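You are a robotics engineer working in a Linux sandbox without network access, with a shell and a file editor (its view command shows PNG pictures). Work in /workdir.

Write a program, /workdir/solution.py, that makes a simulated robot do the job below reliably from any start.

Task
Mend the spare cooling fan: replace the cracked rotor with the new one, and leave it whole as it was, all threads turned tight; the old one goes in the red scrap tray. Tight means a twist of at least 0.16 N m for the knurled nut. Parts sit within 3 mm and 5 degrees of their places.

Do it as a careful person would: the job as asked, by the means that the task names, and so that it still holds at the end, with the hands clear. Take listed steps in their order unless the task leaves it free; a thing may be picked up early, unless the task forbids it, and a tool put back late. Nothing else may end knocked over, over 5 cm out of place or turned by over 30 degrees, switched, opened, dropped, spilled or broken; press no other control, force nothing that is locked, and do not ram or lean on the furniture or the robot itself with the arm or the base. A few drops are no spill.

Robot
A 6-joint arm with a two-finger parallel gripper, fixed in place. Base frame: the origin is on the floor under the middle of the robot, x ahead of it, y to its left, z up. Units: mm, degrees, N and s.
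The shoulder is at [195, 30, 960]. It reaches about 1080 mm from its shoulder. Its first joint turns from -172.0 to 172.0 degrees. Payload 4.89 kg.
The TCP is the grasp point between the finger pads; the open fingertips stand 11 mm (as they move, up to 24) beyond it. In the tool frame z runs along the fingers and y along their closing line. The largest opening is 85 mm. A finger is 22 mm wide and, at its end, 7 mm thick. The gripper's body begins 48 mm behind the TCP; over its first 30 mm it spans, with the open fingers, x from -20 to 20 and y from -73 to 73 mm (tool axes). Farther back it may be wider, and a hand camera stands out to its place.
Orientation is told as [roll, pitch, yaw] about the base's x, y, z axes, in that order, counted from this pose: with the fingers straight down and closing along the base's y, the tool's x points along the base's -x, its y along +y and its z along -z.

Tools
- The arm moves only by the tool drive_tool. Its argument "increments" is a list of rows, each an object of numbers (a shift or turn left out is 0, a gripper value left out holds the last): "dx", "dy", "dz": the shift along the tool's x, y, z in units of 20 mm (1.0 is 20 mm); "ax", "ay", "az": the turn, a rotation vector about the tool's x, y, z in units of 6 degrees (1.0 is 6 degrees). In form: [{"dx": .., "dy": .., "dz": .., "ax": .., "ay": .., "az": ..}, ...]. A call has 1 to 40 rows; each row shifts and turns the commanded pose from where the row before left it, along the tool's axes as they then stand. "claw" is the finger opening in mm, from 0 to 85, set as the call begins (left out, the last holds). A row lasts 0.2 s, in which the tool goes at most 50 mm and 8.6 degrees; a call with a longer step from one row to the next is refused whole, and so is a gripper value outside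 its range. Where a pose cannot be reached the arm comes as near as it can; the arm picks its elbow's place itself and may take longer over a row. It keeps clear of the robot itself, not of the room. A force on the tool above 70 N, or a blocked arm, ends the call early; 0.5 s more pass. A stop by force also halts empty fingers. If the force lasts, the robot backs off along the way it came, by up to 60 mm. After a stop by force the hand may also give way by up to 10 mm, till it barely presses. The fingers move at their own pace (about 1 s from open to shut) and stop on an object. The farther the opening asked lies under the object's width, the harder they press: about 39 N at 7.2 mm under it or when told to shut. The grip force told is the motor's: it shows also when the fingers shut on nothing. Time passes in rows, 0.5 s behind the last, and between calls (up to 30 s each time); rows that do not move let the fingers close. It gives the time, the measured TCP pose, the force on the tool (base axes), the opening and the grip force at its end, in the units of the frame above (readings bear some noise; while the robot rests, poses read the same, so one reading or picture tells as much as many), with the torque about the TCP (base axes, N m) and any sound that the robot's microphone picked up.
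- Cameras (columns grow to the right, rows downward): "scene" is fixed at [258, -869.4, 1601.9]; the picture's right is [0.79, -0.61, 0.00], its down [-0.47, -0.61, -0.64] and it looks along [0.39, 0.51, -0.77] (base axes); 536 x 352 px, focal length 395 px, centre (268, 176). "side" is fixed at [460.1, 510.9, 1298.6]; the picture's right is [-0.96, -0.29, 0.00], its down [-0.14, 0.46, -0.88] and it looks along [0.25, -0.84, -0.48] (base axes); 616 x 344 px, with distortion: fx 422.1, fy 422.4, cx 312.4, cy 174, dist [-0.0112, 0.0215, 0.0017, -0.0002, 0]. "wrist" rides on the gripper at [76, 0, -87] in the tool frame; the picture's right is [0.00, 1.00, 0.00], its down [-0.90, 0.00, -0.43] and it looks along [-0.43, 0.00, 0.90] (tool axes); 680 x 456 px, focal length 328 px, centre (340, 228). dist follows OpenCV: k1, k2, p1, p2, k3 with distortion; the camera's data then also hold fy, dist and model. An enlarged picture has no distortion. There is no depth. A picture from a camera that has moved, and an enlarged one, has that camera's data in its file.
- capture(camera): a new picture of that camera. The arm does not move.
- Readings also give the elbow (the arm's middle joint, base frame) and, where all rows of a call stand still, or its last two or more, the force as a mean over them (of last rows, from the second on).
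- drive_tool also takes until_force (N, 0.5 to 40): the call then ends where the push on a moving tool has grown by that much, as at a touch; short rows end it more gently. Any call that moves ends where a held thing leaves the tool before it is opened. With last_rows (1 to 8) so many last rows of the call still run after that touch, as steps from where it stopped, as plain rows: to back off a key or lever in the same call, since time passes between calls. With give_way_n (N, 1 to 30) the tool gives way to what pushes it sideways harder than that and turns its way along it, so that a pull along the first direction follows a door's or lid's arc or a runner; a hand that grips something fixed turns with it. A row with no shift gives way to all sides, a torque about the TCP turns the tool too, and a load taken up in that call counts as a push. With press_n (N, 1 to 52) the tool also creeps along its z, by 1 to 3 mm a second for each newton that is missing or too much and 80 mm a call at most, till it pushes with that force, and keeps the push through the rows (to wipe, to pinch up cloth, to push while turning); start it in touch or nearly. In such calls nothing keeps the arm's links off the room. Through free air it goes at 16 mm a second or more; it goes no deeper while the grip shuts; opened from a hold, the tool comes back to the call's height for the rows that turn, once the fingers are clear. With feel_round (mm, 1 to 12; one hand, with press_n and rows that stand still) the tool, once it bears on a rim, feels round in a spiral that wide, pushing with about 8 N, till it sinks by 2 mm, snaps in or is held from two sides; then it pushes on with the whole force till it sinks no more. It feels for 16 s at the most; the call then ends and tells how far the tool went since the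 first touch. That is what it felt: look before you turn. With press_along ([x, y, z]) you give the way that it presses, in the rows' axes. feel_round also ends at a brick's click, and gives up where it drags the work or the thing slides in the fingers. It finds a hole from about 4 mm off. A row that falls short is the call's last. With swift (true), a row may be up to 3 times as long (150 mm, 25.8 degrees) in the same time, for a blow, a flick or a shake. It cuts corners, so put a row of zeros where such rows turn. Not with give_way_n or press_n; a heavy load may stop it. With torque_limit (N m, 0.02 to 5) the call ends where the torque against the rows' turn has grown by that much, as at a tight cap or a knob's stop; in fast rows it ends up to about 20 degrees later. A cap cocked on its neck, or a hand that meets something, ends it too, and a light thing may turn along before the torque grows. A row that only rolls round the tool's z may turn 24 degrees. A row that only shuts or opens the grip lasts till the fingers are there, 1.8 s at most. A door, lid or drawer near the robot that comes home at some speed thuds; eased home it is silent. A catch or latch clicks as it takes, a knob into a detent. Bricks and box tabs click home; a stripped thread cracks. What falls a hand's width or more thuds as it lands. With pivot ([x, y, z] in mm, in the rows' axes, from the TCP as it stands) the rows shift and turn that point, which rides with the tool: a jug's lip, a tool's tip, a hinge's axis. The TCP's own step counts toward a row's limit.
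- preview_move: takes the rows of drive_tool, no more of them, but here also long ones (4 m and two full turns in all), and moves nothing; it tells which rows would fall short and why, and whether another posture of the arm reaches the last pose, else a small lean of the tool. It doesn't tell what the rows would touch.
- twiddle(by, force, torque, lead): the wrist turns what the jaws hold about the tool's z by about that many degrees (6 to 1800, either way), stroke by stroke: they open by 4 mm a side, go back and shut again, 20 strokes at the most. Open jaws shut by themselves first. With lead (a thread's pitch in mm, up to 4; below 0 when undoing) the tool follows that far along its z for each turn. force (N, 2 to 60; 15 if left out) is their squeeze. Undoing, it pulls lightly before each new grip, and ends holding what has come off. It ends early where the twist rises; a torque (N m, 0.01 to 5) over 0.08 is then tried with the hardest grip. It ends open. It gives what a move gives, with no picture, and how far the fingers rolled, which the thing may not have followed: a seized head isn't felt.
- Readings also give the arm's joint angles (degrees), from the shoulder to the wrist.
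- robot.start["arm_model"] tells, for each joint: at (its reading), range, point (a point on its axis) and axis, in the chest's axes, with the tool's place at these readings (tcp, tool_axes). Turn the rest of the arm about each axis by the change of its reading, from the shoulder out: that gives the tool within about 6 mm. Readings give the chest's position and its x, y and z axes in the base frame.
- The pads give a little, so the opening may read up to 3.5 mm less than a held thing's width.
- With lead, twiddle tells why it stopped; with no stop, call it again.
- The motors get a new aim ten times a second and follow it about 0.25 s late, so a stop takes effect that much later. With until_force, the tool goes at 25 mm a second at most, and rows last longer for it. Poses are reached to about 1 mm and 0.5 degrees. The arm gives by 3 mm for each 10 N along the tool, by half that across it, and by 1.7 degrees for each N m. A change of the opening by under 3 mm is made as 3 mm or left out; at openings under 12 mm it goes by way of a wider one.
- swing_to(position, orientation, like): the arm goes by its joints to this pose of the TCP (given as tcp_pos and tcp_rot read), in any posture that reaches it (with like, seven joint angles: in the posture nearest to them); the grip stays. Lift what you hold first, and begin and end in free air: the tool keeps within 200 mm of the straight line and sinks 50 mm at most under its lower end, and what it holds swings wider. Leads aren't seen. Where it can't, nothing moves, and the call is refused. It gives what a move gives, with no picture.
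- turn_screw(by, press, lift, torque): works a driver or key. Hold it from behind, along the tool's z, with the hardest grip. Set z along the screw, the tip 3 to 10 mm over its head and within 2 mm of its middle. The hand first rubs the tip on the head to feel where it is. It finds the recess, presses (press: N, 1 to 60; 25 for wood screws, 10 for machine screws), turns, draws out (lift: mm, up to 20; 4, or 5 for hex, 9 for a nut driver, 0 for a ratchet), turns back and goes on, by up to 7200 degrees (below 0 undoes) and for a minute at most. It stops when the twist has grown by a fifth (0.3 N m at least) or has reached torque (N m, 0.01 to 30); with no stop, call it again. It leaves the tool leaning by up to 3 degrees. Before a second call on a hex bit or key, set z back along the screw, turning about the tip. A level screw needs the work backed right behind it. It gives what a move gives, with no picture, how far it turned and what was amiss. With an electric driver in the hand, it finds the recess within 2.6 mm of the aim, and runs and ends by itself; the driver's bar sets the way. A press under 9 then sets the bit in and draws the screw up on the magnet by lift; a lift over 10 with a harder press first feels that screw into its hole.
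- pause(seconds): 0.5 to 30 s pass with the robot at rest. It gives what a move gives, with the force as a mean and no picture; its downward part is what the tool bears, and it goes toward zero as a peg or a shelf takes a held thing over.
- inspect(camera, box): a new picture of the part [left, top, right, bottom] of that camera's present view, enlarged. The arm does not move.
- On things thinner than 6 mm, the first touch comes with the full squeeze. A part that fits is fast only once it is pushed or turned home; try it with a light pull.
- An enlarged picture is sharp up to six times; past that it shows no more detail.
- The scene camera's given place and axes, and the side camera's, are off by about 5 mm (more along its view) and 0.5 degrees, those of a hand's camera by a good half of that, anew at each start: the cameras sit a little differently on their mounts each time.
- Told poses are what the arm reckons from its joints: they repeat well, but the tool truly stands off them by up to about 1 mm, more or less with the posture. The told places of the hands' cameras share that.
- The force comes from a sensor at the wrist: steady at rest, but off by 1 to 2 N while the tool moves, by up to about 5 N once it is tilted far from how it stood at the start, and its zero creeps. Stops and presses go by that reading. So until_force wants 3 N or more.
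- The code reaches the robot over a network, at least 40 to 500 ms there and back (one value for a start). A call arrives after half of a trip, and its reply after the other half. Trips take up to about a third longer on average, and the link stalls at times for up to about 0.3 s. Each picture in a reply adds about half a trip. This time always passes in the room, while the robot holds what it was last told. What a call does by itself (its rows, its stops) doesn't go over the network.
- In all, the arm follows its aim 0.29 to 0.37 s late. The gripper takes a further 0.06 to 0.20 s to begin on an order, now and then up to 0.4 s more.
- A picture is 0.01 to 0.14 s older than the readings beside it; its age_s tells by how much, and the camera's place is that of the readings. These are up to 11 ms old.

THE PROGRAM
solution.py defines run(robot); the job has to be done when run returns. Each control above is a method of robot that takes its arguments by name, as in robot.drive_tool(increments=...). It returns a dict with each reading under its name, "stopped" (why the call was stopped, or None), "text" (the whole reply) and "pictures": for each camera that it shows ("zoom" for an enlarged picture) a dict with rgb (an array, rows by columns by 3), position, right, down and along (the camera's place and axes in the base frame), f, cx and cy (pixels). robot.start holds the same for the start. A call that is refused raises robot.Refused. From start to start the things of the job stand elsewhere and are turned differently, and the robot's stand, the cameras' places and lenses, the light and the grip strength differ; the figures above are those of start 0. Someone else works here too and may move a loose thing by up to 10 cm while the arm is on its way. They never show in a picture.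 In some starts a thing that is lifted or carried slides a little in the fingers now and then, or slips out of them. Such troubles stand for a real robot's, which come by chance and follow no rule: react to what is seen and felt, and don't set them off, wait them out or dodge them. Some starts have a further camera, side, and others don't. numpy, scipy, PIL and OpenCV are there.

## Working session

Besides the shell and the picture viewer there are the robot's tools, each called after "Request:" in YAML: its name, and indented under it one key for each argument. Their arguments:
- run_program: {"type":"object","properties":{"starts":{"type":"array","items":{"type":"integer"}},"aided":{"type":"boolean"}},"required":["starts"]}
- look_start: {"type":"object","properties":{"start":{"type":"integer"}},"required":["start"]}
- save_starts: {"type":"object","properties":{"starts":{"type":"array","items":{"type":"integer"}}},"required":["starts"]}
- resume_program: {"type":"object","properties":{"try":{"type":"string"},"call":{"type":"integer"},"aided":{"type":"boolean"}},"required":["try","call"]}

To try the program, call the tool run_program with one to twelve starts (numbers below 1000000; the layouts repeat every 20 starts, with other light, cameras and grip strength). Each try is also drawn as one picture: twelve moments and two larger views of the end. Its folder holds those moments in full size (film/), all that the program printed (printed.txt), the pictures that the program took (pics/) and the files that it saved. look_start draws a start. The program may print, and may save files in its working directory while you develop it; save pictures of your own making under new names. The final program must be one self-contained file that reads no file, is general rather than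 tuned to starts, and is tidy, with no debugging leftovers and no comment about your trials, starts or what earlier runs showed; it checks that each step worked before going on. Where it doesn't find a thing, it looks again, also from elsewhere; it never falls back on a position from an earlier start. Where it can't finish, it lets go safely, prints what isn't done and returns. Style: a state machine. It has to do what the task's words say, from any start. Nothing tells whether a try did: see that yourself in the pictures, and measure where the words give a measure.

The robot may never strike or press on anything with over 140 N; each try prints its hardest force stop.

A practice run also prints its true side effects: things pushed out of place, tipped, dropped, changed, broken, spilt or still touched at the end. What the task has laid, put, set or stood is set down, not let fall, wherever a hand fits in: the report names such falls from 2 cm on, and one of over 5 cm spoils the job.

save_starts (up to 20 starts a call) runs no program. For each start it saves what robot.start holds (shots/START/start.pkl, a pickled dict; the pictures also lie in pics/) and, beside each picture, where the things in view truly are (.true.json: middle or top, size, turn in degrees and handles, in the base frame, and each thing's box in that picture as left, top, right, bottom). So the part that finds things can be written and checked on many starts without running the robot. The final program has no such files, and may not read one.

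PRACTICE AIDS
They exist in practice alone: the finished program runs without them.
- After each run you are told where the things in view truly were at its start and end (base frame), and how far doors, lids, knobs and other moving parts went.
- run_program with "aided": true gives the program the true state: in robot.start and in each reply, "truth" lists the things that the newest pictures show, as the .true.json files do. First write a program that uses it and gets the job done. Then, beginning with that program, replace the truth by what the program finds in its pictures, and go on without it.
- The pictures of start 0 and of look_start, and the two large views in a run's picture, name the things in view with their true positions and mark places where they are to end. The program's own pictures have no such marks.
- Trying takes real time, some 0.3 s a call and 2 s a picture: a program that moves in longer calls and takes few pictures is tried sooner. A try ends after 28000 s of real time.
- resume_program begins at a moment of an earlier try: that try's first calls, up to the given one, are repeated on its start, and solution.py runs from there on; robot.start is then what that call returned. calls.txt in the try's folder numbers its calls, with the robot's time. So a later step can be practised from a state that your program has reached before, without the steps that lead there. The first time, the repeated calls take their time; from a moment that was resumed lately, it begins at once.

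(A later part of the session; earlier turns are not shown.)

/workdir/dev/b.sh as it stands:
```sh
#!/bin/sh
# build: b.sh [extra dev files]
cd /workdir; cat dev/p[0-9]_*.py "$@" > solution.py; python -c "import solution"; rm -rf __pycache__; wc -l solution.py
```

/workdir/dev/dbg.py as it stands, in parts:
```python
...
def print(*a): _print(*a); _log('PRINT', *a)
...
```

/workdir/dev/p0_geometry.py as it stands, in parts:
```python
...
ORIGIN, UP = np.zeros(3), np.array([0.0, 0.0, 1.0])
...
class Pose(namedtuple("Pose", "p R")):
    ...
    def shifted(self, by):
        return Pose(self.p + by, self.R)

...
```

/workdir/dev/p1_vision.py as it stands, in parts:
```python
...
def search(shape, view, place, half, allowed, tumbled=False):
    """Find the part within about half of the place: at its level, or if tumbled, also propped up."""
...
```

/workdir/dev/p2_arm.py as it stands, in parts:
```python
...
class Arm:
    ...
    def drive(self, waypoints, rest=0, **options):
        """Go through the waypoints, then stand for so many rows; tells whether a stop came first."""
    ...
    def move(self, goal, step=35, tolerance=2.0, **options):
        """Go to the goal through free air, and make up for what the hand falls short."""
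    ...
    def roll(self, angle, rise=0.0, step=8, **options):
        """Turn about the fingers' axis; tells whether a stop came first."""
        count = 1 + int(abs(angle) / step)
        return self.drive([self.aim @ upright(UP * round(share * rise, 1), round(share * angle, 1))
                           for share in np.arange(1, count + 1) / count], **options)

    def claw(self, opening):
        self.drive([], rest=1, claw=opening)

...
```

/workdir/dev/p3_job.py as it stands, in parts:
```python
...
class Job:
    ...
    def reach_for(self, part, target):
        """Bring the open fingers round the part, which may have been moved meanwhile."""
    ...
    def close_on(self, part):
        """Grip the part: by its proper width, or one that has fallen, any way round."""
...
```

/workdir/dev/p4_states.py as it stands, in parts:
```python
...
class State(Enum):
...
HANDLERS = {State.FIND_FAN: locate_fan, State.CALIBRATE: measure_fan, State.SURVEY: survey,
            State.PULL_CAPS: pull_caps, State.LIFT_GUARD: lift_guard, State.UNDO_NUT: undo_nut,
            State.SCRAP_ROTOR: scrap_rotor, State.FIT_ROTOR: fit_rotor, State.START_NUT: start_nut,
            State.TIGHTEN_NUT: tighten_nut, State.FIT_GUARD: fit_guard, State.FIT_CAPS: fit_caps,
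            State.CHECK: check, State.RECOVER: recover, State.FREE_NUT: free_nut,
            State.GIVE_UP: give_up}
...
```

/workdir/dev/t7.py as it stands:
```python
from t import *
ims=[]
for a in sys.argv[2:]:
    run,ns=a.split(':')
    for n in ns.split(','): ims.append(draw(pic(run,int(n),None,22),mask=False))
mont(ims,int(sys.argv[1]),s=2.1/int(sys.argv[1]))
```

```bash
cd /workdir && for s in 5 7 8 12 13 14; do echo == $s; grep -A1 -E "^FOUND|FREE_NUT ->|INJECT|this way up" runs/024_start$s/log.txt | grep -E "^TRUE|FREE_NUT ->|INJECT|this way" | sed -E 's/\.0//g; s/  +/ /g' | cut -c1-70; done; grep -B14 'tightened to 0.67' runs/024_start12/log.txt | cut -c1-130
```

```text
== 5
TRUE new rotor [621, 44, 757] tilt 0 err [ 0.3 -0.6 1.2]
INJECT ('nut', 'START_NUT', 0.9, 0) [ 729.1 -307.7 879.2]
TRUE nut [680, -289, 768] tilt 15 err [-0.6 -1. 1.5]
TRUE new rotor [470, -686, 757] tilt 0 err [-0.6 -0.9 1.2]
TRUE nut [396, -664, 756] tilt 14 err [-1. -1.3 1.7]
STATE FREE_NUT -> UNDO_NUT [ 754. -311. 741.2] y0 t0
TRUE nut [396, -664, 756] tilt 14 err [-1.1 -1.4 2.1]
TRUE nut [461, 148, 747] tilt 0 err [ 0.5 -0. -0.9]
== 7
INJECT ('nut', 'UNDO_NUT', 0.15, 0) [ 571.9 -209.8 878.5]
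TRUE nut [507, -209, 769] tilt 14 err [-0.2 -0.2 0.9]
TRUE cracked rotor [333, -560, 757] tilt 0 err [-0.4 0.7 0.5]
TRUE nut [236, -559, 758] tilt 14 err [-0.4 0.2 0.7]
STATE FREE_NUT -> UNDO_NUT [ 603.6 -209.8 740.5] y-0.1 t0
TRUE nut [236, -559, 758] tilt 14 err [-0.3 0.2 0.5]
TRUE nut [544, 254, 747] tilt 0 err [ 0.2 -0.1 -0.4]
INJECT ('nut', 'START_NUT', 0, 0) [ 394.2 -210.3 878.5]
TRUE nut [394, -216, 747] tilt 0 err [ 0.1 0.9 -0.8]
== 8
INJECT ('nut', 'UNDO_NUT', 0.4, 0) [ 621.7 -253.4 878.9]
TRUE nut [619, -265, 769] tilt 15 err [-0.2 -1.2 0.9]
TRUE cracked rotor [435, -666, 757] tilt 0 err [-0.7 -1.1 0.9]
TRUE nut [350, -671, 757] tilt 14 err [-0.6 -0.9 1.1]
STATE FREE_NUT -> UNDO_NUT [ 703.8 -261.2 740.9] y0.1 t0
TRUE nut [350, -671, 757] tilt 14 err [-0.5 -0.9 1.1]
TRUE nut [426, -249, 747] tilt 0 err [-0.1 -0.5 -0.5]
INJECT ('cap', 'FIT_CAPS', 0.9, 0) [ 799.3 -252.2 878.8]
TRUE cap [797, -226, 823] tilt 83 err [-0.3 -1.2 1.7]
TRUE cap [797, -226, 823] tilt 83 err [-0.3 -1.1 1.7]
TRUE cap [423, -247, 754] tilt 0 err [-0.1 -0.7 0.1]
== 12
INJECT ('nut', 'UNDO_NUT', 04, 0) [ 744.4 -209.7 878.5]
TRUE nut [663, -165, 771] tilt 95 err [-0.6 0.4 0.3]
TRUE cracked rotor [484, -454, 757] tilt 0 err [-0.6 -0. 0.5]
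TRUE nut [393, -409, 760] tilt 93 err [-0.6 -0.2 0.8]
STATE FREE_NUT -> UNDO_NUT [ 753.5 -209.9 740.5] y-0 t0
TRUE nut [393, -409, 760] tilt 93 err [-0.5 -0.5 0.9]
TRUE nut [399, -235, 754] tilt 90 err [-0.5 0.5 -0.6]
TRUE nut [398, -235, 747] tilt 180 err [-0.6 0.6 0.3]
TRUE new rotor [673, 62, 757] tilt 0 err [-1.1 0.6 0.5]
PRINT The nut doesn't take its thread this way up.
TRUE nut [414, -244, 747] tilt 180 err [-0. -0.1 -0.2]
TRUE nut [414, -244, 747] tilt 180 err [ 0.1 -0.1 -0.5]
TRUE nut [399, -235, 754] tilt 90 err [-0.2 -0.1 0.2]
TRUE nut [401, -236, 747] tilt 0 err [ 0. 0.6 -0.6]
TRUE guard [555, 157, 758] tilt 0 err [-16.4 -0. 1. ]
INJECT ('cap', 'FIT_CAPS', 1, 0) [ 887.7 -210.3 878.5]
TRUE cap [888, -210, 810] tilt 0 err [-0.5 0.1 0.3]
== 13
INJECT ('cap', 'PULL_CAPS', 0.15, 0) [ 683.7 -293.4 886.1]
TRUE cap [684, -292, 828] tilt 0 err [0.5 0.2 0.3]
TRUE nut [345, -317, 747] tilt 0 err [-0. 0. -0.3]
INJECT ('nut', 'START_NUT', 0.95, 0) [ 590.5 -310.3 878.6]
TRUE nut [509, -296, 765] tilt 15 err [-0.2 -0.3 2. ]
TRUE new rotor [333, -710, 757] tilt 0 err [-0.6 0.4 0.6]
TRUE nut [238, -695, 754] tilt 14 err [-0.1 -0.1 1.5]
STATE FREE_NUT -> UNDO_NUT [ 604.1 -310. 740.6] y-0.1 t0
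TRUE nut [238, -695, 754] tilt 14 err [-0.3 -0.1 1.2]
TRUE nut [459, 169, 747] tilt 0 err [ 0.2 0.7 -1.5]
TRUE cap [330, -227, 750] tilt 83 err [ 0.3 -0.2 -0.4]
TRUE cap [330, -227, 750] tilt 83 err [0.2 0.1 0.3]
TRUE cap [459, 168, 754] tilt 0 err [ 1.1 0.7 -0.1]
== 14
INJECT ('cap', 'PULL_CAPS', -05, 0) [ 804.5 -255.7 886.4]
TRUE cap [802, -224, 750] tilt 83 err [0.1 1.2 1.4]
TRUE cap [802, -224, 750] tilt 83 err [-0.4 0.8 1. ]
TRUE cap [347, -486, 754] tilt 0 err [ 0. -0.1 -0.1]
TRUE guard [421, 173, 758] tilt 0 err [-15.8 -1.9 1.1]
INJECT ('nut', 'START_NUT', 0.4, 0) [ 531.1 -259.7 878.6]
TRUE nut [342, -250, 747] tilt 180 err [-0.4 0.1 0.6]
PRINT The nut doesn't take its thread this way up.
TRUE nut [350, -492, 747] tilt 180 err [-0.3 0. -0.2]
TRUE nut [350, -492, 747] tilt 180 err [ 0.1 0.3 -1.7]
TRUE nut [370, -462, 747] tilt 0 err [ 0.3 0.5 -1. ]
TRUE cap [670, -292, 828] tilt 0 err [-0.3 0.4 0.7]
 drv 5 {} [ 754.  -210.1  816. ] y-27.6 t0.1 aim- [ 0.   0.  -0.1] Mz 0.01 w 42.1 j6 0.2 t: 912.4 force: [0.1, -0.1, 0.3]
 drv 0 {'claw': 14} [ 754.  -210.1  816.1] y-27.6 t0.1 aim- [ 0.   0.  -0.2] Mz 0.05 w 28.1 j6 0.1 t: 914.0 force: [-0.1, 0.1, 0.3
 drv 1 {} [ 754.  -210.1  816.1] y-28.8 t0.1 aim- [ 0.   0.  -0.2] Mz 0.2 w 28.1 j6 1.3 t: 915.4 force: [0.1, 0.0, 0.3]
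 drv 1 {} [ 754.  -210.1  816.1] y-30.0 t0.1 aim- [ 0.   0.  -0.2] Mz 0.21 w 28.1 j6 2.5 t: 916.8 force: [0.0, 0.0, 0.0]
 drv 1 {} [ 754.  -210.1  816. ] y-31.7 t0.1 aim- [ 0.   0.  -0.1] Mz 0.22 w 28.1 j6 4.2 t: 918.1 force: [0.2, 0.4, -0.1]
 drv 1 {} [ 754.  -210.1  816. ] y-33.0 t0.1 aim- [ 0.   0.  -0.1] Mz 0.22 w 28.1 j6 5.6 t: 919.5 force: [0.2, 0.1, 0.3]
 drv 1 {} [ 754.  -210.1  816. ] y-34.8 t0.1 aim- [ 0.   0.  -0.1] Mz 0.28 w 28.1 j6 7.3 t: 920.9 force: [-0.2, 0.2, 0.2]
 drv 1 {} [ 754.  -210.1  816. ] y-35.8 t0.1 aim- [ 0.   0.  -0.1] Mz 0.28 w 28.1 j6 8.3 t: 922.3 force: [-0.4, 0.1, 0.4]
 drv 1 {} [ 754.  -210.1  816. ] y-37.5 t0.1 aim- [ 0.   0.  -0.1] Mz 0.3 w 28.1 j6 10.0 t: 923.6 force: [0.2, 0.0, 0.2]
 drv 1 {} [ 754.  -210.1  816. ] y-39.0 t0.1 aim- [ 0.   0.  -0.1] Mz 0.3 w 28.1 j6 11.5 t: 925.1 force: [-0.2, 0.2, 0.0]
 drv 1 {} [ 754.  -210.1  816. ] y-40.5 t0.1 aim- [ 0.   0.  -0.1] Mz 0.29 w 28.1 j6 13.1 t: 926.5 force: [0.1, 0.4, 0.3]
 drv 1 {} [ 754.  -210.1  816. ] y-42.2 t0.1 aim- [ 0.   0.  -0.1] Mz 0.28 w 28.1 j6 14.7 t: 928.0 force: [0.2, 0.2, 0.6]
 drv 1 {} [ 754.  -210.1  816. ] y-43.4 t0.1 aim- [ 0.   0.  -0.1] Mz 0.3 w 28.1 j6 16.0 t: 929.4 force: [-0.3, 0.0, 0.0]
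 drv 1 {} [ 754.  -210.1  816. ] y-44.4 t0.1 aim- [ 0.   0.  -0.1] Mz 0.68 w 28.1 j6 16.9 t: 930.8 force: [-0.1, -0.5, 0.2]
PRINT The nut is tightened to 0.67 N m.
```

```bash
cd /workdir && for r in runs/02[234]_*; do grep -B45 'tightened to' $r/log.txt | tac | sed -n '2,/claw/p' | tac | grep -o 'Mz [-0-9.]*' | cut -c4- | tr '\n' ' '; echo; done | grep . ; cat > dev/e11.py <<'E'

def _exp(job):
    arm, nut = job.arm, job.nut
    job.reach_for(nut, nut.seat)
    for way, n in ((1, 14), (-1, 60)):
        arm.claw(42); arm.drive([], rest=3); z = arm.twist
        job.close_on(nut); out = []
        for _ in range(n):
            arm.roll(1.5 * way, rest=2); out.append(round(arm.twist - z, 2))
            if 'heard' in arm.text: print(arm.text)
        print(way, *out)
    arm.claw(50); arm.move(arm.aim.shifted(UP * 80))
    return State.END
HANDLERS[State.FIT_GUARD] = _exp
E
dev/b.sh dev/dbg.py dev/e11.py
```

```text
-0.01 -0.03 -0.08 -0.03 0.17 0.17 0.19 0.2 0.2 0.23 0.25 0.25 0.28 0.27 0.3 0.29 0.27 0.32 0.41 
-0.09 -0.15 0.06 0.07 0.08 0.1 0.15 0.15 0.18 0.21 0.17 0.19 0.21 0.23 0.26 0.27 
-0.01 -0.01 -0.09 -0.09 0.09 0.19 0.16 0.21 0.22 0.24 0.24 0.28 0.29 0.25 0.31 0.28 0.31 0.31 0.5 
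-0.05 -0.08 -0.07 0.09 0.12 0.13 0.15 0.16 0.16 0.16 0.2 0.23 0.22 0.26 0.27 0.28 0.25 0.29 0.36 
-0.04 -0.07 -0.14 -0.13 0.13 0.12 0.14 0.19 0.18 0.17 0.24 0.23 0.19 0.28 
-0.06 0.07 0.04 0.0 -0.01 -0.11 -0.13 0.03 0.15 0.16 0.22 0.18 0.23 0.26 0.24 0.23 0.24 0.23 0.42 
-0.02 0.01 -0.08 -0.09 0.04 0.16 0.05 0.17 0.19 0.22 0.23 0.27 0.28 0.28 0.28 0.29 0.29 0.28 0.54 
0.05 0.2 0.21 0.22 0.22 0.28 0.28 0.3 0.3 0.29 0.28 0.3 0.68 
0.03 0.2 0.2 0.21 0.2 0.25 0.24 0.27 0.32 0.29 0.32 0.28 0.29 0.49 
0.07 0.19 0.2 0.21 0.22 0.24 0.26 0.27 0.29 0.28 0.3 
0.01 0.09 0.06 -0.05 -0.05 0.13 0.2 0.14 0.24 0.25 0.22 0.24 0.3 0.31 0.28 0.32 0.3 0.32 0.49 
-0.04 0.06 0.02 -0.02 -0.09 -0.12 -0.12 0.13 0.16 0.22 0.2 0.2 0.25 0.28 
-0.01 0.17 0.18 0.22 0.23 0.24 0.23 0.24 0.25 0.29 
1528 solution.py
```

Request:
run_program:
  starts: [16,17]
  aided: true

```text
start 16: the program ran to its end; ended at 866 s after 361 calls; force stops 0; side effects: none; picture: runs/025_start16/film.png
truly, at the start (base frame, mm): new rotor middle [609.0, 8.0, 757.0], turned -12.0 degrees; wire guard middle [620.0, -260.0, 808.0], turned -90.0 degrees; knurled nut middle [604.0, -260.0, 795.0], turned -90.0 degrees; retaining cap middle [738.0, -260.0, 809.0], turned -90.0 degrees; retaining cap middle [537.0, -144.0, 809.0], turned -90.0 degrees; retaining cap middle [537.0, -376.0, 809.0], turned -90.0 degrees; cracked rotor middle [604.0, -260.0, 771.0], turned -90.0 degrees; red scrap tray top [604.0, -580.0, 744.0], turned -90.0 degrees
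truly, at the end (base frame, mm): new rotor middle [604.0, -261.0, 771.0], turned -12.0 degrees; wire guard middle [384.0, 155.0, 758.0], turned -90.0 degrees; knurled nut middle [604.0, -260.0, 795.0], turned -42.0 degrees; retaining cap middle [394.0, -351.0, 754.0], turned -90.0 degrees; retaining cap middle [394.0, -170.0, 754.0], turned -30.0 degrees; retaining cap middle [414.0, -85.0, 754.0], turned -151.0 degrees; cracked rotor middle [601.0, -580.0, 761.0], turned -86.0 degrees; red scrap tray top [604.0, -580.0, 744.0], turned -90.0 degrees; leaflet middle [893.0, -248.0, 873.0], turned -91.0 degrees; red scrap tray middle [604.0, -580.0, 755.0], turned -90.0 degrees
The nut is tightened to 0.32 N m.
1 0.12 -0.16 -0.29 -0.26 -0.26 -0.25 -0.18 -0.22 -0.17 -0.16 -0.15 -0.15 -0.13 -0.11
-1 0.12 0.12 0.15 0.16 0.18 0.21 0.22 0.23 0.26 0.25 0.28 0.29 0.27 0.27 0.29 0.54 0.71 0.8 0.78 0.67 0.66 0.63 0.61 0.55 0.54 0.5 0.47 0.44 0.41 0.36 0.3 0.28 0.28 0.22 0.19 0.04 0.13 0.09 0.06 0.03 -0.03 -0.11 -0.13 0.05 0.26 0.5 0.66 0.79 0.79 0.66 0.64 0.63 0.58 0.56 0.49 0.51 0.46 0.46 0.41 0.37

start 17: the program ran to its end; ended at 771 s after 362 calls; force stops 0; side effects: none; picture: runs/025_start17/film.png
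truly, at the start (base frame, mm): new rotor middle [506.0, 110.0, 757.0], turned 153.0 degrees; wire guard middle [620.0, -260.0, 808.0], turned -90.0 degrees; knurled nut middle [604.0, -260.0, 795.0], turned -90.0 degrees; retaining cap middle [738.0, -260.0, 809.0], turned -90.0 degrees; retaining cap middle [537.0, -144.0, 809.0], turned -90.0 degrees; retaining cap middle [537.0, -376.0, 809.0], turned -90.0 degrees; cracked rotor middle [604.0, -260.0, 771.0], turned -90.0 degrees; red scrap tray top [604.0, -580.0, 744.0], turned -90.0 degrees
truly, at the end (base frame, mm): new rotor middle [604.0, -260.0, 771.0], turned 154.0 degrees; wire guard middle [345.0, -420.0, 758.0], turned -90.0 degrees; knurled nut middle [604.0, -260.0, 795.0], turned -87.0 degrees; retaining cap middle [378.0, -156.0, 754.0], turned -89.0 degrees; retaining cap middle [314.0, -205.0, 754.0], turned -30.0 degrees; retaining cap middle [393.0, -595.0, 754.0], turned -150.0 degrees; cracked rotor middle [602.0, -580.0, 761.0], turned -89.0 degrees; red scrap tray top [604.0, -580.0, 744.0], turned -90.0 degrees; leaflet middle [890.0, -308.0, 873.0], turned -86.0 degrees; red scrap tray middle [604.0, -580.0, 755.0], turned -90.0 degrees
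The nut is tightened to 0.42 N m.
1 -0.28 -0.26 -0.31 -0.22 -0.28 -0.26 -0.24 -0.2 -0.19 -0.16 -0.18 -0.15 -0.14 -0.15
-1 0.15 0.15 0.17 0.22 0.21 0.22 0.25 0.22 0.3 0.32 0.3 0.34 0.31 0.31 0.36 0.52 0.69 0.71 0.61 0.6 0.57 0.55 0.54 0.53 0.51 0.47 0.41 0.42 0.39 0.35 0.37 0.3 0.25 0.25 0.22 0.19 0.16 0.12 0.12 0.07 0.05 -0.02 -0.05 0.2 0.36 0.53 0.69 0.71 0.64 0.58 0.52 0.54 0.54 0.52 0.5 0.47 0.45 0.39 0.38 0.36
```

```bash
cd /workdir && dev/b.sh dev/dbg.py && cp solution.py dev/last_full.py
```

```text
1514 solution.py
```

Request:
run_program:
  starts: [70,71,72,73,74,75,76,77,78,79,80,81]

```text
start 70: the program ran to its end; ended at 751 s after 373 calls; force stops 0; side effects: none; picture: runs/026_start70/film.png
truly, at the start (base frame, mm): new rotor middle [871.0, 195.0, 757.0], turned 6.0 degrees; wire guard middle [770.0, -160.0, 808.0], turned -90.0 degrees; knurled nut middle [754.0, -160.0, 795.0], turned -90.0 degrees; retaining cap middle [888.0, -160.0, 809.0], turned -90.0 degrees; retaining cap middle [687.0, -44.0, 809.0], turned -90.0 degrees; retaining cap middle [687.0, -276.0, 809.0], turned -90.0 degrees; cracked rotor middle [754.0, -160.0, 771.0], turned -90.0 degrees; red scrap tray top [754.0, -480.0, 744.0], turned -90.0 degrees
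truly, at the end (base frame, mm): new rotor middle [754.0, -160.0, 771.0], turned 6.0 degrees; wire guard middle [770.0, -160.0, 808.0], turned -90.0 degrees; knurled nut middle [754.0, -160.0, 795.0], turned -71.0 degrees; retaining cap middle [888.0, -160.0, 809.0], turned -91.0 degrees; retaining cap middle [687.0, -44.0, 809.0], turned -90.0 degrees; retaining cap middle [687.0, -276.0, 809.0], turned -91.0 degrees; cracked rotor middle [753.0, -480.0, 761.0], turned -90.0 degrees; red scrap tray top [754.0, -480.0, 744.0], turned -90.0 degrees; leaflet middle [1052.0, -159.0, 873.0], turned -90.0 degrees; red scrap tray middle [754.0, -480.0, 755.0], turned -90.0 degrees
Trying to pull the caps off: a part slipped out of the fingers.
The nut is tightened to 0.32 N m.
The fan is mended, and the cracked rotor lies in the scrap tray.

start 71: the program ran to its end; ended at 752 s after 362 calls; force stops 0; side effects: none; picture: runs/026_start71/film.png
truly, at the start (base frame, mm): new rotor middle [630.0, 46.0, 757.0], turned 61.0 degrees; wire guard middle [620.0, -310.0, 808.0], turned -90.0 degrees; knurled nut middle [604.0, -310.0, 795.0], turned -90.0 degrees; retaining cap middle [738.0, -310.0, 809.0], turned -90.0 degrees; retaining cap middle [537.0, -194.0, 809.0], turned -90.0 degrees; retaining cap middle [537.0, -426.0, 809.0], turned -90.0 degrees; cracked rotor middle [604.0, -310.0, 771.0], turned -90.0 degrees; red scrap tray top [604.0, -630.0, 744.0], turned -90.0 degrees
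truly, at the end (base frame, mm): new rotor middle [604.0, -310.0, 771.0], turned 61.0 degrees; wire guard middle [619.0, -310.0, 808.0], turned -90.0 degrees; knurled nut middle [604.0, -310.0, 795.0], turned -59.0 degrees; retaining cap middle [738.0, -310.0, 809.0], turned -90.0 degrees; retaining cap middle [537.0, -194.0, 809.0], turned -90.0 degrees; retaining cap middle [537.0, -426.0, 809.0], turned -90.0 degrees; cracked rotor middle [603.0, -632.0, 761.0], turned -91.0 degrees; red scrap tray top [604.0, -630.0, 744.0], turned -90.0 degrees; leaflet middle [881.0, -400.0, 873.0], turned -88.0 degrees; red scrap tray middle [604.0, -630.0, 755.0], turned -90.0 degrees
The nut is tightened to 0.35 N m.
The fan is mended, and the cracked rotor lies in the scrap tray.

start 72: the program ran to its end; ended at 751 s after 359 calls; force stops 0; side effects: none; picture: runs/026_start72/film.png
truly, at the start (base frame, mm): new rotor middle [755.0, 89.0, 757.0], turned -155.0 degrees; wire guard middle [770.0, -210.0, 808.0], turned -90.0 degrees; knurled nut middle [754.0, -210.0, 795.0], turned -90.0 degrees; retaining cap middle [888.0, -210.0, 809.0], turned -90.0 degrees; retaining cap middle [687.0, -94.0, 809.0], turned -90.0 degrees; retaining cap middle [687.0, -326.0, 809.0], turned -90.0 degrees; cracked rotor middle [754.0, -210.0, 771.0], turned -90.0 degrees; red scrap tray top [754.0, -530.0, 744.0], turned -90.0 degrees
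truly, at the end (base frame, mm): new rotor middle [754.0, -210.0, 771.0], turned -155.0 degrees; wire guard middle [770.0, -210.0, 808.0], turned -90.0 degrees; knurled nut middle [754.0, -210.0, 795.0], turned -69.0 degrees; retaining cap middle [888.0, -210.0, 809.0], turned -90.0 degrees; retaining cap middle [687.0, -94.0, 809.0], turned -89.0 degrees; retaining cap middle [687.0, -326.0, 809.0], turned -90.0 degrees; cracked rotor middle [751.0, -528.0, 761.0], turned -90.0 degrees; red scrap tray top [754.0, -530.0, 744.0], turned -90.0 degrees; leaflet middle [1034.0, -153.0, 873.0], turned -86.0 degrees; red scrap tray middle [754.0, -530.0, 755.0], turned -90.0 degrees
The nut is tightened to 0.30 N m.
The fan is mended, and the cracked rotor lies in the scrap tray.

start 73: the program ran to its end; ended at 795 s after 365 calls; force stops 0; side effects: none; picture: runs/026_start73/film.png
truly, at the start (base frame, mm): new rotor middle [527.0, -12.0, 757.0], turned -146.0 degrees; wire guard middle [620.0, -310.0, 808.0], turned -90.0 degrees; knurled nut middle [604.0, -310.0, 795.0], turned -90.0 degrees; retaining cap middle [738.0, -310.0, 809.0], turned -90.0 degrees; retaining cap middle [537.0, -194.0, 809.0], turned -90.0 degrees; retaining cap middle [537.0, -426.0, 809.0], turned -90.0 degrees; cracked rotor middle [604.0, -310.0, 771.0], turned -90.0 degrees; red scrap tray top [604.0, -630.0, 744.0], turned -90.0 degrees
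truly, at the end (base frame, mm): new rotor middle [605.0, -310.0, 771.0], turned -146.0 degrees; wire guard middle [620.0, -310.0, 808.0], turned -90.0 degrees; knurled nut middle [604.0, -310.0, 795.0], turned -46.0 degrees; retaining cap middle [738.0, -310.0, 809.0], turned -90.0 degrees; retaining cap middle [537.0, -194.0, 809.0], turned -89.0 degrees; retaining cap middle [537.0, -426.0, 809.0], turned -90.0 degrees; cracked rotor middle [601.0, -632.0, 761.0], turned -90.0 degrees; red scrap tray top [604.0, -630.0, 744.0], turned -90.0 degrees; leaflet middle [881.0, -306.0, 873.0], turned -84.0 degrees; red scrap tray middle [604.0, -630.0, 755.0], turned -90.0 degrees
The nut is tightened to 0.33 N m.
The fan is mended, and the cracked rotor lies in the scrap tray.

start 74: the program ran to its end; ended at 806 s after 388 calls; force stops 0; side effects: none; picture: runs/026_start74/film.png
truly, at the start (base frame, mm): new rotor middle [651.0, 47.0, 757.0], turned -42.0 degrees; wire guard middle [670.0, -260.0, 808.0], turned -90.0 degrees; knurled nut middle [654.0, -260.0, 795.0], turned -90.0 degrees; retaining cap middle [788.0, -260.0, 809.0], turned -90.0 degrees; retaining cap middle [587.0, -144.0, 809.0], turned -90.0 degrees; retaining cap middle [587.0, -376.0, 809.0], turned -90.0 degrees; cracked rotor middle [654.0, -260.0, 771.0], turned -90.0 degrees; red scrap tray top [654.0, -580.0, 744.0], turned -90.0 degrees; leaflet middle [931.0, -303.0, 873.0], turned -92.0 degrees
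truly, at the end (base frame, mm): new rotor middle [654.0, -260.0, 771.0], turned -42.0 degrees; wire guard middle [670.0, -260.0, 808.0], turned -90.0 degrees; knurled nut middle [654.0, -260.0, 795.0], turned -129.0 degrees; retaining cap middle [788.0, -260.0, 809.0], turned -90.0 degrees; retaining cap middle [587.0, -144.0, 809.0], turned -89.0 degrees; retaining cap middle [587.0, -376.0, 809.0], turned -91.0 degrees; cracked rotor middle [654.0, -582.0, 761.0], turned -90.0 degrees; red scrap tray top [654.0, -580.0, 744.0], turned -90.0 degrees; leaflet middle [931.0, -303.0, 873.0], turned -92.0 degrees; red scrap tray middle [654.0, -580.0, 755.0], turned -90.0 degrees
Trying to undo the nut: a part slipped out of the fingers.
The nut is tightened to 0.46 N m.
The fan is mended, and the cracked rotor lies in the scrap tray.

start 75: the program ran to its end; ended at 720 s after 370 calls; force stops 0; side effects: none; picture: runs/026_start75/film.png
truly, at the start (base frame, mm): new rotor middle [567.0, 140.0, 757.0], turned 76.0 degrees; wire guard middle [620.0, -160.0, 808.0], turned -90.0 degrees; knurled nut middle [604.0, -160.0, 795.0], turned -90.0 degrees; retaining cap middle [738.0, -160.0, 809.0], turned -90.0 degrees; retaining cap middle [537.0, -44.0, 809.0], turned -90.0 degrees; retaining cap middle [537.0, -276.0, 809.0], turned -90.0 degrees; cracked rotor middle [604.0, -160.0, 771.0], turned -90.0 degrees; red scrap tray top [604.0, -480.0, 744.0], turned -90.0 degrees
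truly, at the end (base frame, mm): new rotor middle [604.0, -160.0, 771.0], turned 76.0 degrees; wire guard middle [620.0, -160.0, 808.0], turned -90.0 degrees; retaining cap middle [738.0, -160.0, 809.0], turned -91.0 degrees; retaining cap middle [537.0, -44.0, 809.0], turned -89.0 degrees; retaining cap middle [537.0, -276.0, 809.0], turned -90.0 degrees; cracked rotor middle [603.0, -480.0, 761.0], turned -90.0 degrees; red scrap tray top [604.0, -480.0, 744.0], turned -90.0 degrees; leaflet middle [887.0, -198.0, 873.0], turned -93.0 degrees; red scrap tray middle [604.0, -480.0, 755.0], turned -90.0 degrees
The nut is tightened to 0.43 N m.
The fan is mended, and the cracked rotor lies in the scrap tray.

start 76: the program ran to its end; ended at 735 s after 369 calls; force stops 0; side effects: none; picture: runs/026_start76/film.png
truly, at the start (base frame, mm): new rotor middle [609.0, 9.0, 757.0], turned -12.0 degrees; wire guard middle [620.0, -260.0, 808.0], turned -90.0 degrees; knurled nut middle [604.0, -260.0, 795.0], turned -90.0 degrees; retaining cap middle [738.0, -260.0, 809.0], turned -90.0 degrees; retaining cap middle [537.0, -144.0, 809.0], turned -90.0 degrees; retaining cap middle [537.0, -376.0, 809.0], turned -90.0 degrees; cracked rotor middle [604.0, -260.0, 771.0], turned -90.0 degrees; red scrap tray top [604.0, -580.0, 744.0], turned -90.0 degrees; leaflet middle [893.0, -248.0, 873.0], turned -91.0 degrees
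truly, at the end (base frame, mm): new rotor middle [604.0, -260.0, 771.0], turned -13.0 degrees; wire guard middle [620.0, -260.0, 808.0], turned -90.0 degrees; knurled nut middle [604.0, -260.0, 795.0], turned -43.0 degrees; retaining cap middle [738.0, -260.0, 809.0], turned -90.0 degrees; retaining cap middle [537.0, -144.0, 809.0], turned -91.0 degrees; retaining cap middle [537.0, -376.0, 809.0], turned -90.0 degrees; cracked rotor middle [601.0, -578.0, 761.0], turned -90.0 degrees; red scrap tray top [604.0, -580.0, 744.0], turned -90.0 degrees; leaflet middle [893.0, -248.0, 873.0], turned -91.0 degrees; red scrap tray middle [604.0, -580.0, 755.0], turned -90.0 degrees
The nut is tightened to 0.47 N m.
The fan is mended, and the cracked rotor lies in the scrap tray.

start 77: the program ran to its end; ended at 802 s after 379 calls; force stops 0; side effects: none; picture: runs/026_start77/film.png
truly, at the start (base frame, mm): new rotor middle [506.0, 110.0, 757.0], turned 153.0 degrees; wire guard middle [620.0, -260.0, 808.0], turned -90.0 degrees; knurled nut middle [604.0, -260.0, 795.0], turned -90.0 degrees; retaining cap middle [738.0, -260.0, 809.0], turned -90.0 degrees; retaining cap middle [537.0, -144.0, 809.0], turned -90.0 degrees; retaining cap middle [537.0, -376.0, 809.0], turned -90.0 degrees; cracked rotor middle [604.0, -260.0, 771.0], turned -90.0 degrees; red scrap tray top [604.0, -580.0, 744.0], turned -90.0 degrees
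truly, at the end (base frame, mm): new rotor middle [604.0, -260.0, 771.0], turned 157.0 degrees; wire guard middle [620.0, -260.0, 808.0], turned -90.0 degrees; knurled nut middle [604.0, -260.0, 795.0], turned -86.0 degrees; retaining cap middle [738.0, -260.0, 809.0], turned -90.0 degrees; retaining cap middle [537.0, -144.0, 809.0], turned -90.0 degrees; retaining cap middle [537.0, -376.0, 809.0], turned -90.0 degrees; cracked rotor middle [603.0, -579.0, 761.0], turned -90.0 degrees; red scrap tray top [604.0, -580.0, 744.0], turned -90.0 degrees; leaflet middle [890.0, -308.0, 873.0], turned -86.0 degrees; red scrap tray middle [604.0, -580.0, 755.0], turned -90.0 degrees
Trying to put the new rotor on: a part slipped out of the fingers.
The nut is tightened to 0.51 N m.
The fan is mended, and the cracked rotor lies in the scrap tray.

start 78: the program ran to its end; ended at 742 s after 374 calls; force stops 0; side effects: none; picture: runs/026_start78/film.png
truly, at the start (base frame, mm): new rotor middle [638.0, 119.0, 757.0], turned 131.0 degrees; wire guard middle [770.0, -260.0, 808.0], turned -90.0 degrees; knurled nut middle [754.0, -260.0, 795.0], turned -90.0 degrees; retaining cap middle [888.0, -260.0, 809.0], turned -90.0 degrees; retaining cap middle [687.0, -144.0, 809.0], turned -90.0 degrees; retaining cap middle [687.0, -376.0, 809.0], turned -90.0 degrees; cracked rotor middle [754.0, -260.0, 771.0], turned -90.0 degrees; red scrap tray top [754.0, -580.0, 744.0], turned -90.0 degrees
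truly, at the end (base frame, mm): new rotor middle [754.0, -261.0, 771.0], turned 131.0 degrees; wire guard middle [770.0, -260.0, 808.0], turned -90.0 degrees; knurled nut middle [754.0, -260.0, 795.0], turned -156.0 degrees; retaining cap middle [888.0, -260.0, 809.0], turned -90.0 degrees; retaining cap middle [687.0, -144.0, 809.0], turned -90.0 degrees; retaining cap middle [687.0, -376.0, 809.0], turned -90.0 degrees; cracked rotor middle [753.0, -579.0, 761.0], turned -90.0 degrees; red scrap tray top [754.0, -580.0, 744.0], turned -90.0 degrees; leaflet middle [1035.0, -192.0, 873.0], turned -86.0 degrees; red scrap tray middle [754.0, -580.0, 755.0], turned -90.0 degrees
The nut is tightened to 0.32 N m.
The fan is mended, and the cracked rotor lies in the scrap tray.

start 79: the program ran to its end; ended at 789 s after 367 calls; force stops 0; side effects: none; picture: runs/026_start79/film.png
truly, at the start (base frame, mm): new rotor middle [510.0, 81.0, 757.0], turned -139.0 degrees; wire guard middle [620.0, -260.0, 808.0], turned -90.0 degrees; knurled nut middle [604.0, -260.0, 795.0], turned -90.0 degrees; retaining cap middle [738.0, -260.0, 809.0], turned -90.0 degrees; retaining cap middle [537.0, -144.0, 809.0], turned -90.0 degrees; retaining cap middle [537.0, -376.0, 809.0], turned -90.0 degrees; cracked rotor middle [604.0, -260.0, 771.0], turned -90.0 degrees; red scrap tray top [604.0, -580.0, 744.0], turned -90.0 degrees
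truly, at the end (base frame, mm): new rotor middle [604.0, -261.0, 771.0], turned -139.0 degrees; wire guard middle [620.0, -260.0, 808.0], turned -90.0 degrees; knurled nut middle [604.0, -260.0, 795.0], turned -86.0 degrees; retaining cap middle [738.0, -260.0, 809.0], turned -87.0 degrees; retaining cap middle [537.0, -144.0, 809.0], turned -90.0 degrees; retaining cap middle [537.0, -376.0, 809.0], turned -91.0 degrees; cracked rotor middle [604.0, -581.0, 761.0], turned -90.0 degrees; red scrap tray top [604.0, -580.0, 744.0], turned -90.0 degrees; leaflet middle [891.0, -250.0, 873.0], turned -93.0 degrees; red scrap tray middle [604.0, -580.0, 755.0], turned -90.0 degrees
The nut is tightened to 0.44 N m.
The fan is mended, and the cracked rotor lies in the scrap tray.

start 80: the program ran to its end; ended at 716 s after 369 calls; force stops 0; side effects: none; picture: runs/026_start80/film.png
truly, at the start (base frame, mm): new rotor middle [666.0, -43.0, 757.0], turned -70.0 degrees; wire guard middle [770.0, -310.0, 808.0], turned -90.0 degrees; retaining cap middle [888.0, -310.0, 809.0], turned -90.0 degrees; retaining cap middle [687.0, -194.0, 809.0], turned -90.0 degrees; retaining cap middle [687.0, -426.0, 809.0], turned -90.0 degrees; cracked rotor middle [754.0, -310.0, 771.0], turned -90.0 degrees; red scrap tray top [754.0, -630.0, 744.0], turned -90.0 degrees
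truly, at the end (base frame, mm): new rotor middle [754.0, -310.0, 771.0], turned -68.0 degrees; wire guard middle [770.0, -309.0, 808.0], turned -90.0 degrees; retaining cap middle [888.0, -310.0, 809.0], turned -89.0 degrees; retaining cap middle [687.0, -194.0, 809.0], turned -90.0 degrees; retaining cap middle [687.0, -426.0, 809.0], turned -90.0 degrees; cracked rotor middle [751.0, -631.0, 761.0], turned -90.0 degrees; red scrap tray top [754.0, -630.0, 744.0], turned -90.0 degrees; leaflet middle [1035.0, -273.0, 873.0], turned -92.0 degrees; red scrap tray middle [754.0, -630.0, 755.0], turned -90.0 degrees
The nut is tightened to 0.31 N m.
The fan is mended, and the cracked rotor lies in the scrap tray.

start 81: the program ran to its end; ended at 762 s after 371 calls; force stops 0; side effects: none; picture: runs/026_start81/film.png
truly, at the start (base frame, mm): new rotor middle [562.0, 48.0, 757.0], turned -117.0 degrees; wire guard middle [670.0, -310.0, 808.0], turned -90.0 degrees; knurled nut middle [654.0, -310.0, 795.0], turned -90.0 degrees; retaining cap middle [788.0, -310.0, 809.0], turned -90.0 degrees; retaining cap middle [587.0, -194.0, 809.0], turned -90.0 degrees; retaining cap middle [587.0, -426.0, 809.0], turned -90.0 degrees; cracked rotor middle [654.0, -310.0, 771.0], turned -90.0 degrees; red scrap tray top [654.0, -630.0, 744.0], turned -90.0 degrees
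truly, at the end (base frame, mm): new rotor middle [654.0, -310.0, 771.0], turned -113.0 degrees; wire guard middle [670.0, -311.0, 808.0], turned -90.0 degrees; knurled nut middle [654.0, -310.0, 795.0], turned -41.0 degrees; retaining cap middle [788.0, -310.0, 809.0], turned -90.0 degrees; retaining cap middle [587.0, -194.0, 809.0], turned -89.0 degrees; retaining cap middle [587.0, -426.0, 809.0], turned -90.0 degrees; cracked rotor middle [653.0, -630.0, 761.0], turned -90.0 degrees; red scrap tray top [654.0, -630.0, 744.0], turned -90.0 degrees; leaflet middle [931.0, -269.0, 873.0], turned -85.0 degrees; red scrap tray middle [654.0, -630.0, 755.0], turned -90.0 degrees
The nut is tightened to 0.31 N m.
The fan is mended, and the cracked rotor lies in the scrap tray.
```

View /workdir/runs/026_start80/film.png

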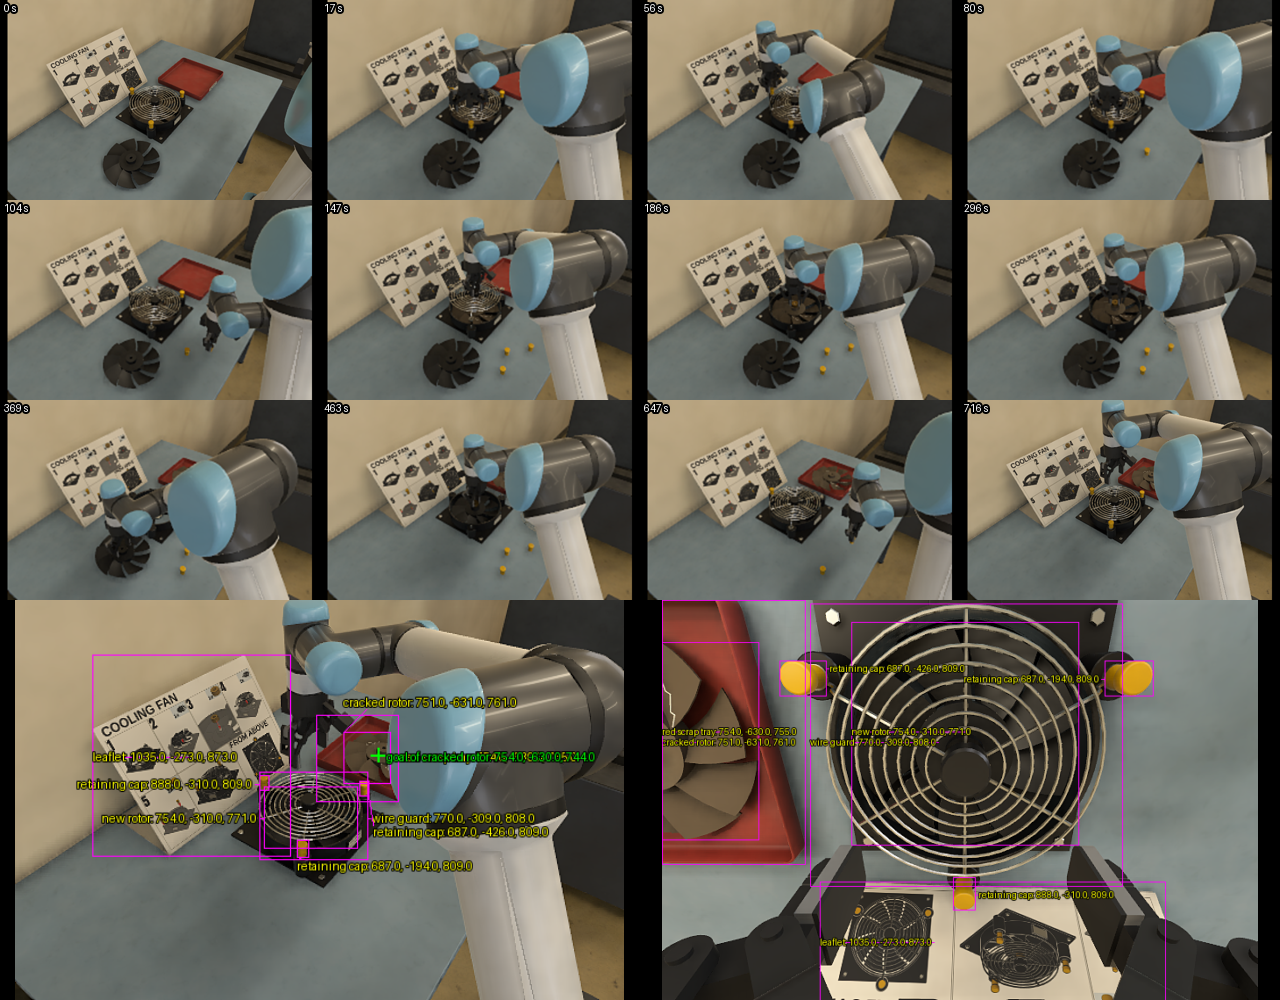

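```bash
cd /workdir && cat > dev/st.py <<'E'
import re,glob,sys,collections,numpy as np
S=collections.defaultdict(list)
for g in sys.argv[1:]:
  for r in sorted(glob.glob('/workdir/runs/'+g)):
    n=0; state='FIND'
    for l in open(r+'/log.txt'):
        tag=f"{r.split('/')[-1][1:].replace('_start',':')}#{n}"
        if l.startswith(' pic'): n=int(l.split()[1])
        elif l.startswith('STATE'): state=l.split()[3]
        elif re.match('SEE (fit_resting|fit_held)',l): S[l.split()[1],state].append((float(l.split()[-1]),tag))
        elif re.match('SEE (nut|cap) True',l):
            v=eval(l[l.rindex('['):]); z=float(re.search(r'([\d.]+) *\] y',l)[1])
            S[l.split()[1],'fan' if z>790 else 'bench'].append((v[-1] if z>815 else max(v),tag))
        elif l.startswith('CAL'): S['cal n',''].append((int(l.split()[-2]),tag)); S['cal -sd',''].append((-float(l.split()[-1]),tag))
        elif l.startswith(' drv'):
            f=eval(re.search(r'force: (\[.*?\])',l)[1]); S['-F',state].append((-round(float(np.linalg.norm(f))),tag))
            if 'reach' in l: S['reach',state].append((0,tag))
for k,v in sorted(S.items()):
    v=sorted(x for x in v if not (k[0]=='fit_resting' and x[0]<0.4))
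    if k[0]!='-F' or v[0][0]<-12: print(*k,len(v),'med',np.median([x[0] for x in v]).round(2),*[f'{a}@{b}' for a,b in v[:3]])
E
python dev/st.py '026_*' '024_*'
```

```text
-F FIT_CAPS 1096 med -1.0 -24@24:14#97 -24@24:8#81 -24@26:75#62
cal -sd  18 med -0.16 -0.23@26:76#7 -0.22@26:71#7 -0.21@24:5#7
cal n  18 med 28.0 22@26:76#7 26@24:5#7 26@26:71#7
cap bench 169 med 1.0 0.95@24:12#96 0.97@24:12#100 0.97@24:13#100
cap fan 223 med 1.0 0.62@26:78#69 0.67@24:13#105 0.7@26:76#66
fit_held FIT_CAPS 54 med 0.98 0.89@26:71#57 0.91@26:73#54 0.93@24:13#84
fit_held FIT_GUARD 18 med 0.81 0.74@26:75#50 0.76@24:7#68 0.76@26:74#54
fit_held FIT_ROTOR 20 med 0.92 0.81@24:5#41 0.81@26:71#39 0.83@26:76#39
fit_held LIFT_GUARD 17 med 0.77 0.71@26:75#26 0.72@24:8#26 0.73@26:74#26
fit_held PULL_CAPS 53 med 0.96 0.91@26:80#22 0.93@26:77#14 0.93@26:78#14
fit_held SCRAP_ROTOR 18 med 0.98 0.85@24:5#35 0.93@24:14#43 0.93@26:80#35
fit_held START_NUT 20 med 0.9 0.87@26:81#43 0.88@24:13#73 0.88@26:71#46
fit_held UNDO_NUT 20 med 0.88 0.84@26:72#30 0.85@26:78#30 0.86@24:7#44
fit_resting CHECK 18 med 0.97 0.86@26:76#65 0.92@26:71#68 0.94@26:77#68
fit_resting FIT_GUARD 56 med 0.76 0.66@26:74#53 0.66@26:79#49 0.67@24:14#82
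fit_resting FIT_ROTOR 64 med 0.94 0.8@26:76#38 0.82@24:5#40 0.84@26:74#42
fit_resting FREE_NUT 10 med 0.78 0.68@24:5#48 0.73@24:7#32 0.75@24:8#32
fit_resting LIFT_GUARD 53 med 0.79 0.64@24:7#25 0.65@26:76#27 0.7@26:71#27
fit_resting SCRAP_ROTOR 54 med 0.94 0.86@24:7#48 0.86@26:71#33 0.87@24:5#33
nut bench 88 med 0.91 0.66@24:12#39 0.73@24:13#59 0.76@24:14#71
nut fan 110 med 0.88 0.81@24:13#32 0.81@26:78#50 0.82@24:12#28
```

```bash
cd /workdir && python dev/st.py '014_*' '015_*' '022_*' '023_*' '025_*' 2>&1 | grep -iE 'guard|cal|Err' ; grep -h -E 'SEE (fit_resting|search)' runs/01[45]_*/log.txt runs/02[346]_*/log.txt | awk '{k=$2" "int($NF*20)/20; c[k]++} END{for(k in c) print k, c[k]}' | sort | tr '\n' ';'; echo; grep -h 'SEE find_tray' runs/026_*/log.txt | awk '{c[int($NF*20)/20]++} END{for(k in c) print k, c[k]}' | sort | tr '\n' ';'; cd dev; python t7.py 3 026_start78:69 024_start7:25 026_start76:27
```

```text
Traceback (most recent call last):
SyntaxError: invalid syntax. Perhaps you forgot a comma?
fit_resting 0 3;fit_resting 0.05 1;fit_resting 0.15 3;fit_resting 0.2 3;fit_resting 0.25 2;fit_resting 0.3 3;fit_resting 0.55 2;fit_resting 0.6 1;fit_resting 0.65 18;fit_resting 0.7 64;fit_resting 0.75 114;fit_resting 0.8 156;fit_resting 0.85 166;fit_resting 0.9 297;fit_resting 0.95 308;fit_resting 1 203;search 0 1;search 0.2 4;search 0.25 10;search 0.3 28;search 0.35 33;search 0.4 13;search 0.45 9;search 0.5 7;search 0.55 6;search 0.6 4;search 0.65 1;search 0.7 4;search 0.75 9;search 0.8 26;search 0.85 33;search 0.9 41;search 0.95 9;
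0.1 22;0.15 2;0.55 2;0.6 5;0.65 3;0.7 2;0.8 13;0.85 21;0.9 1;0.95 1;
```

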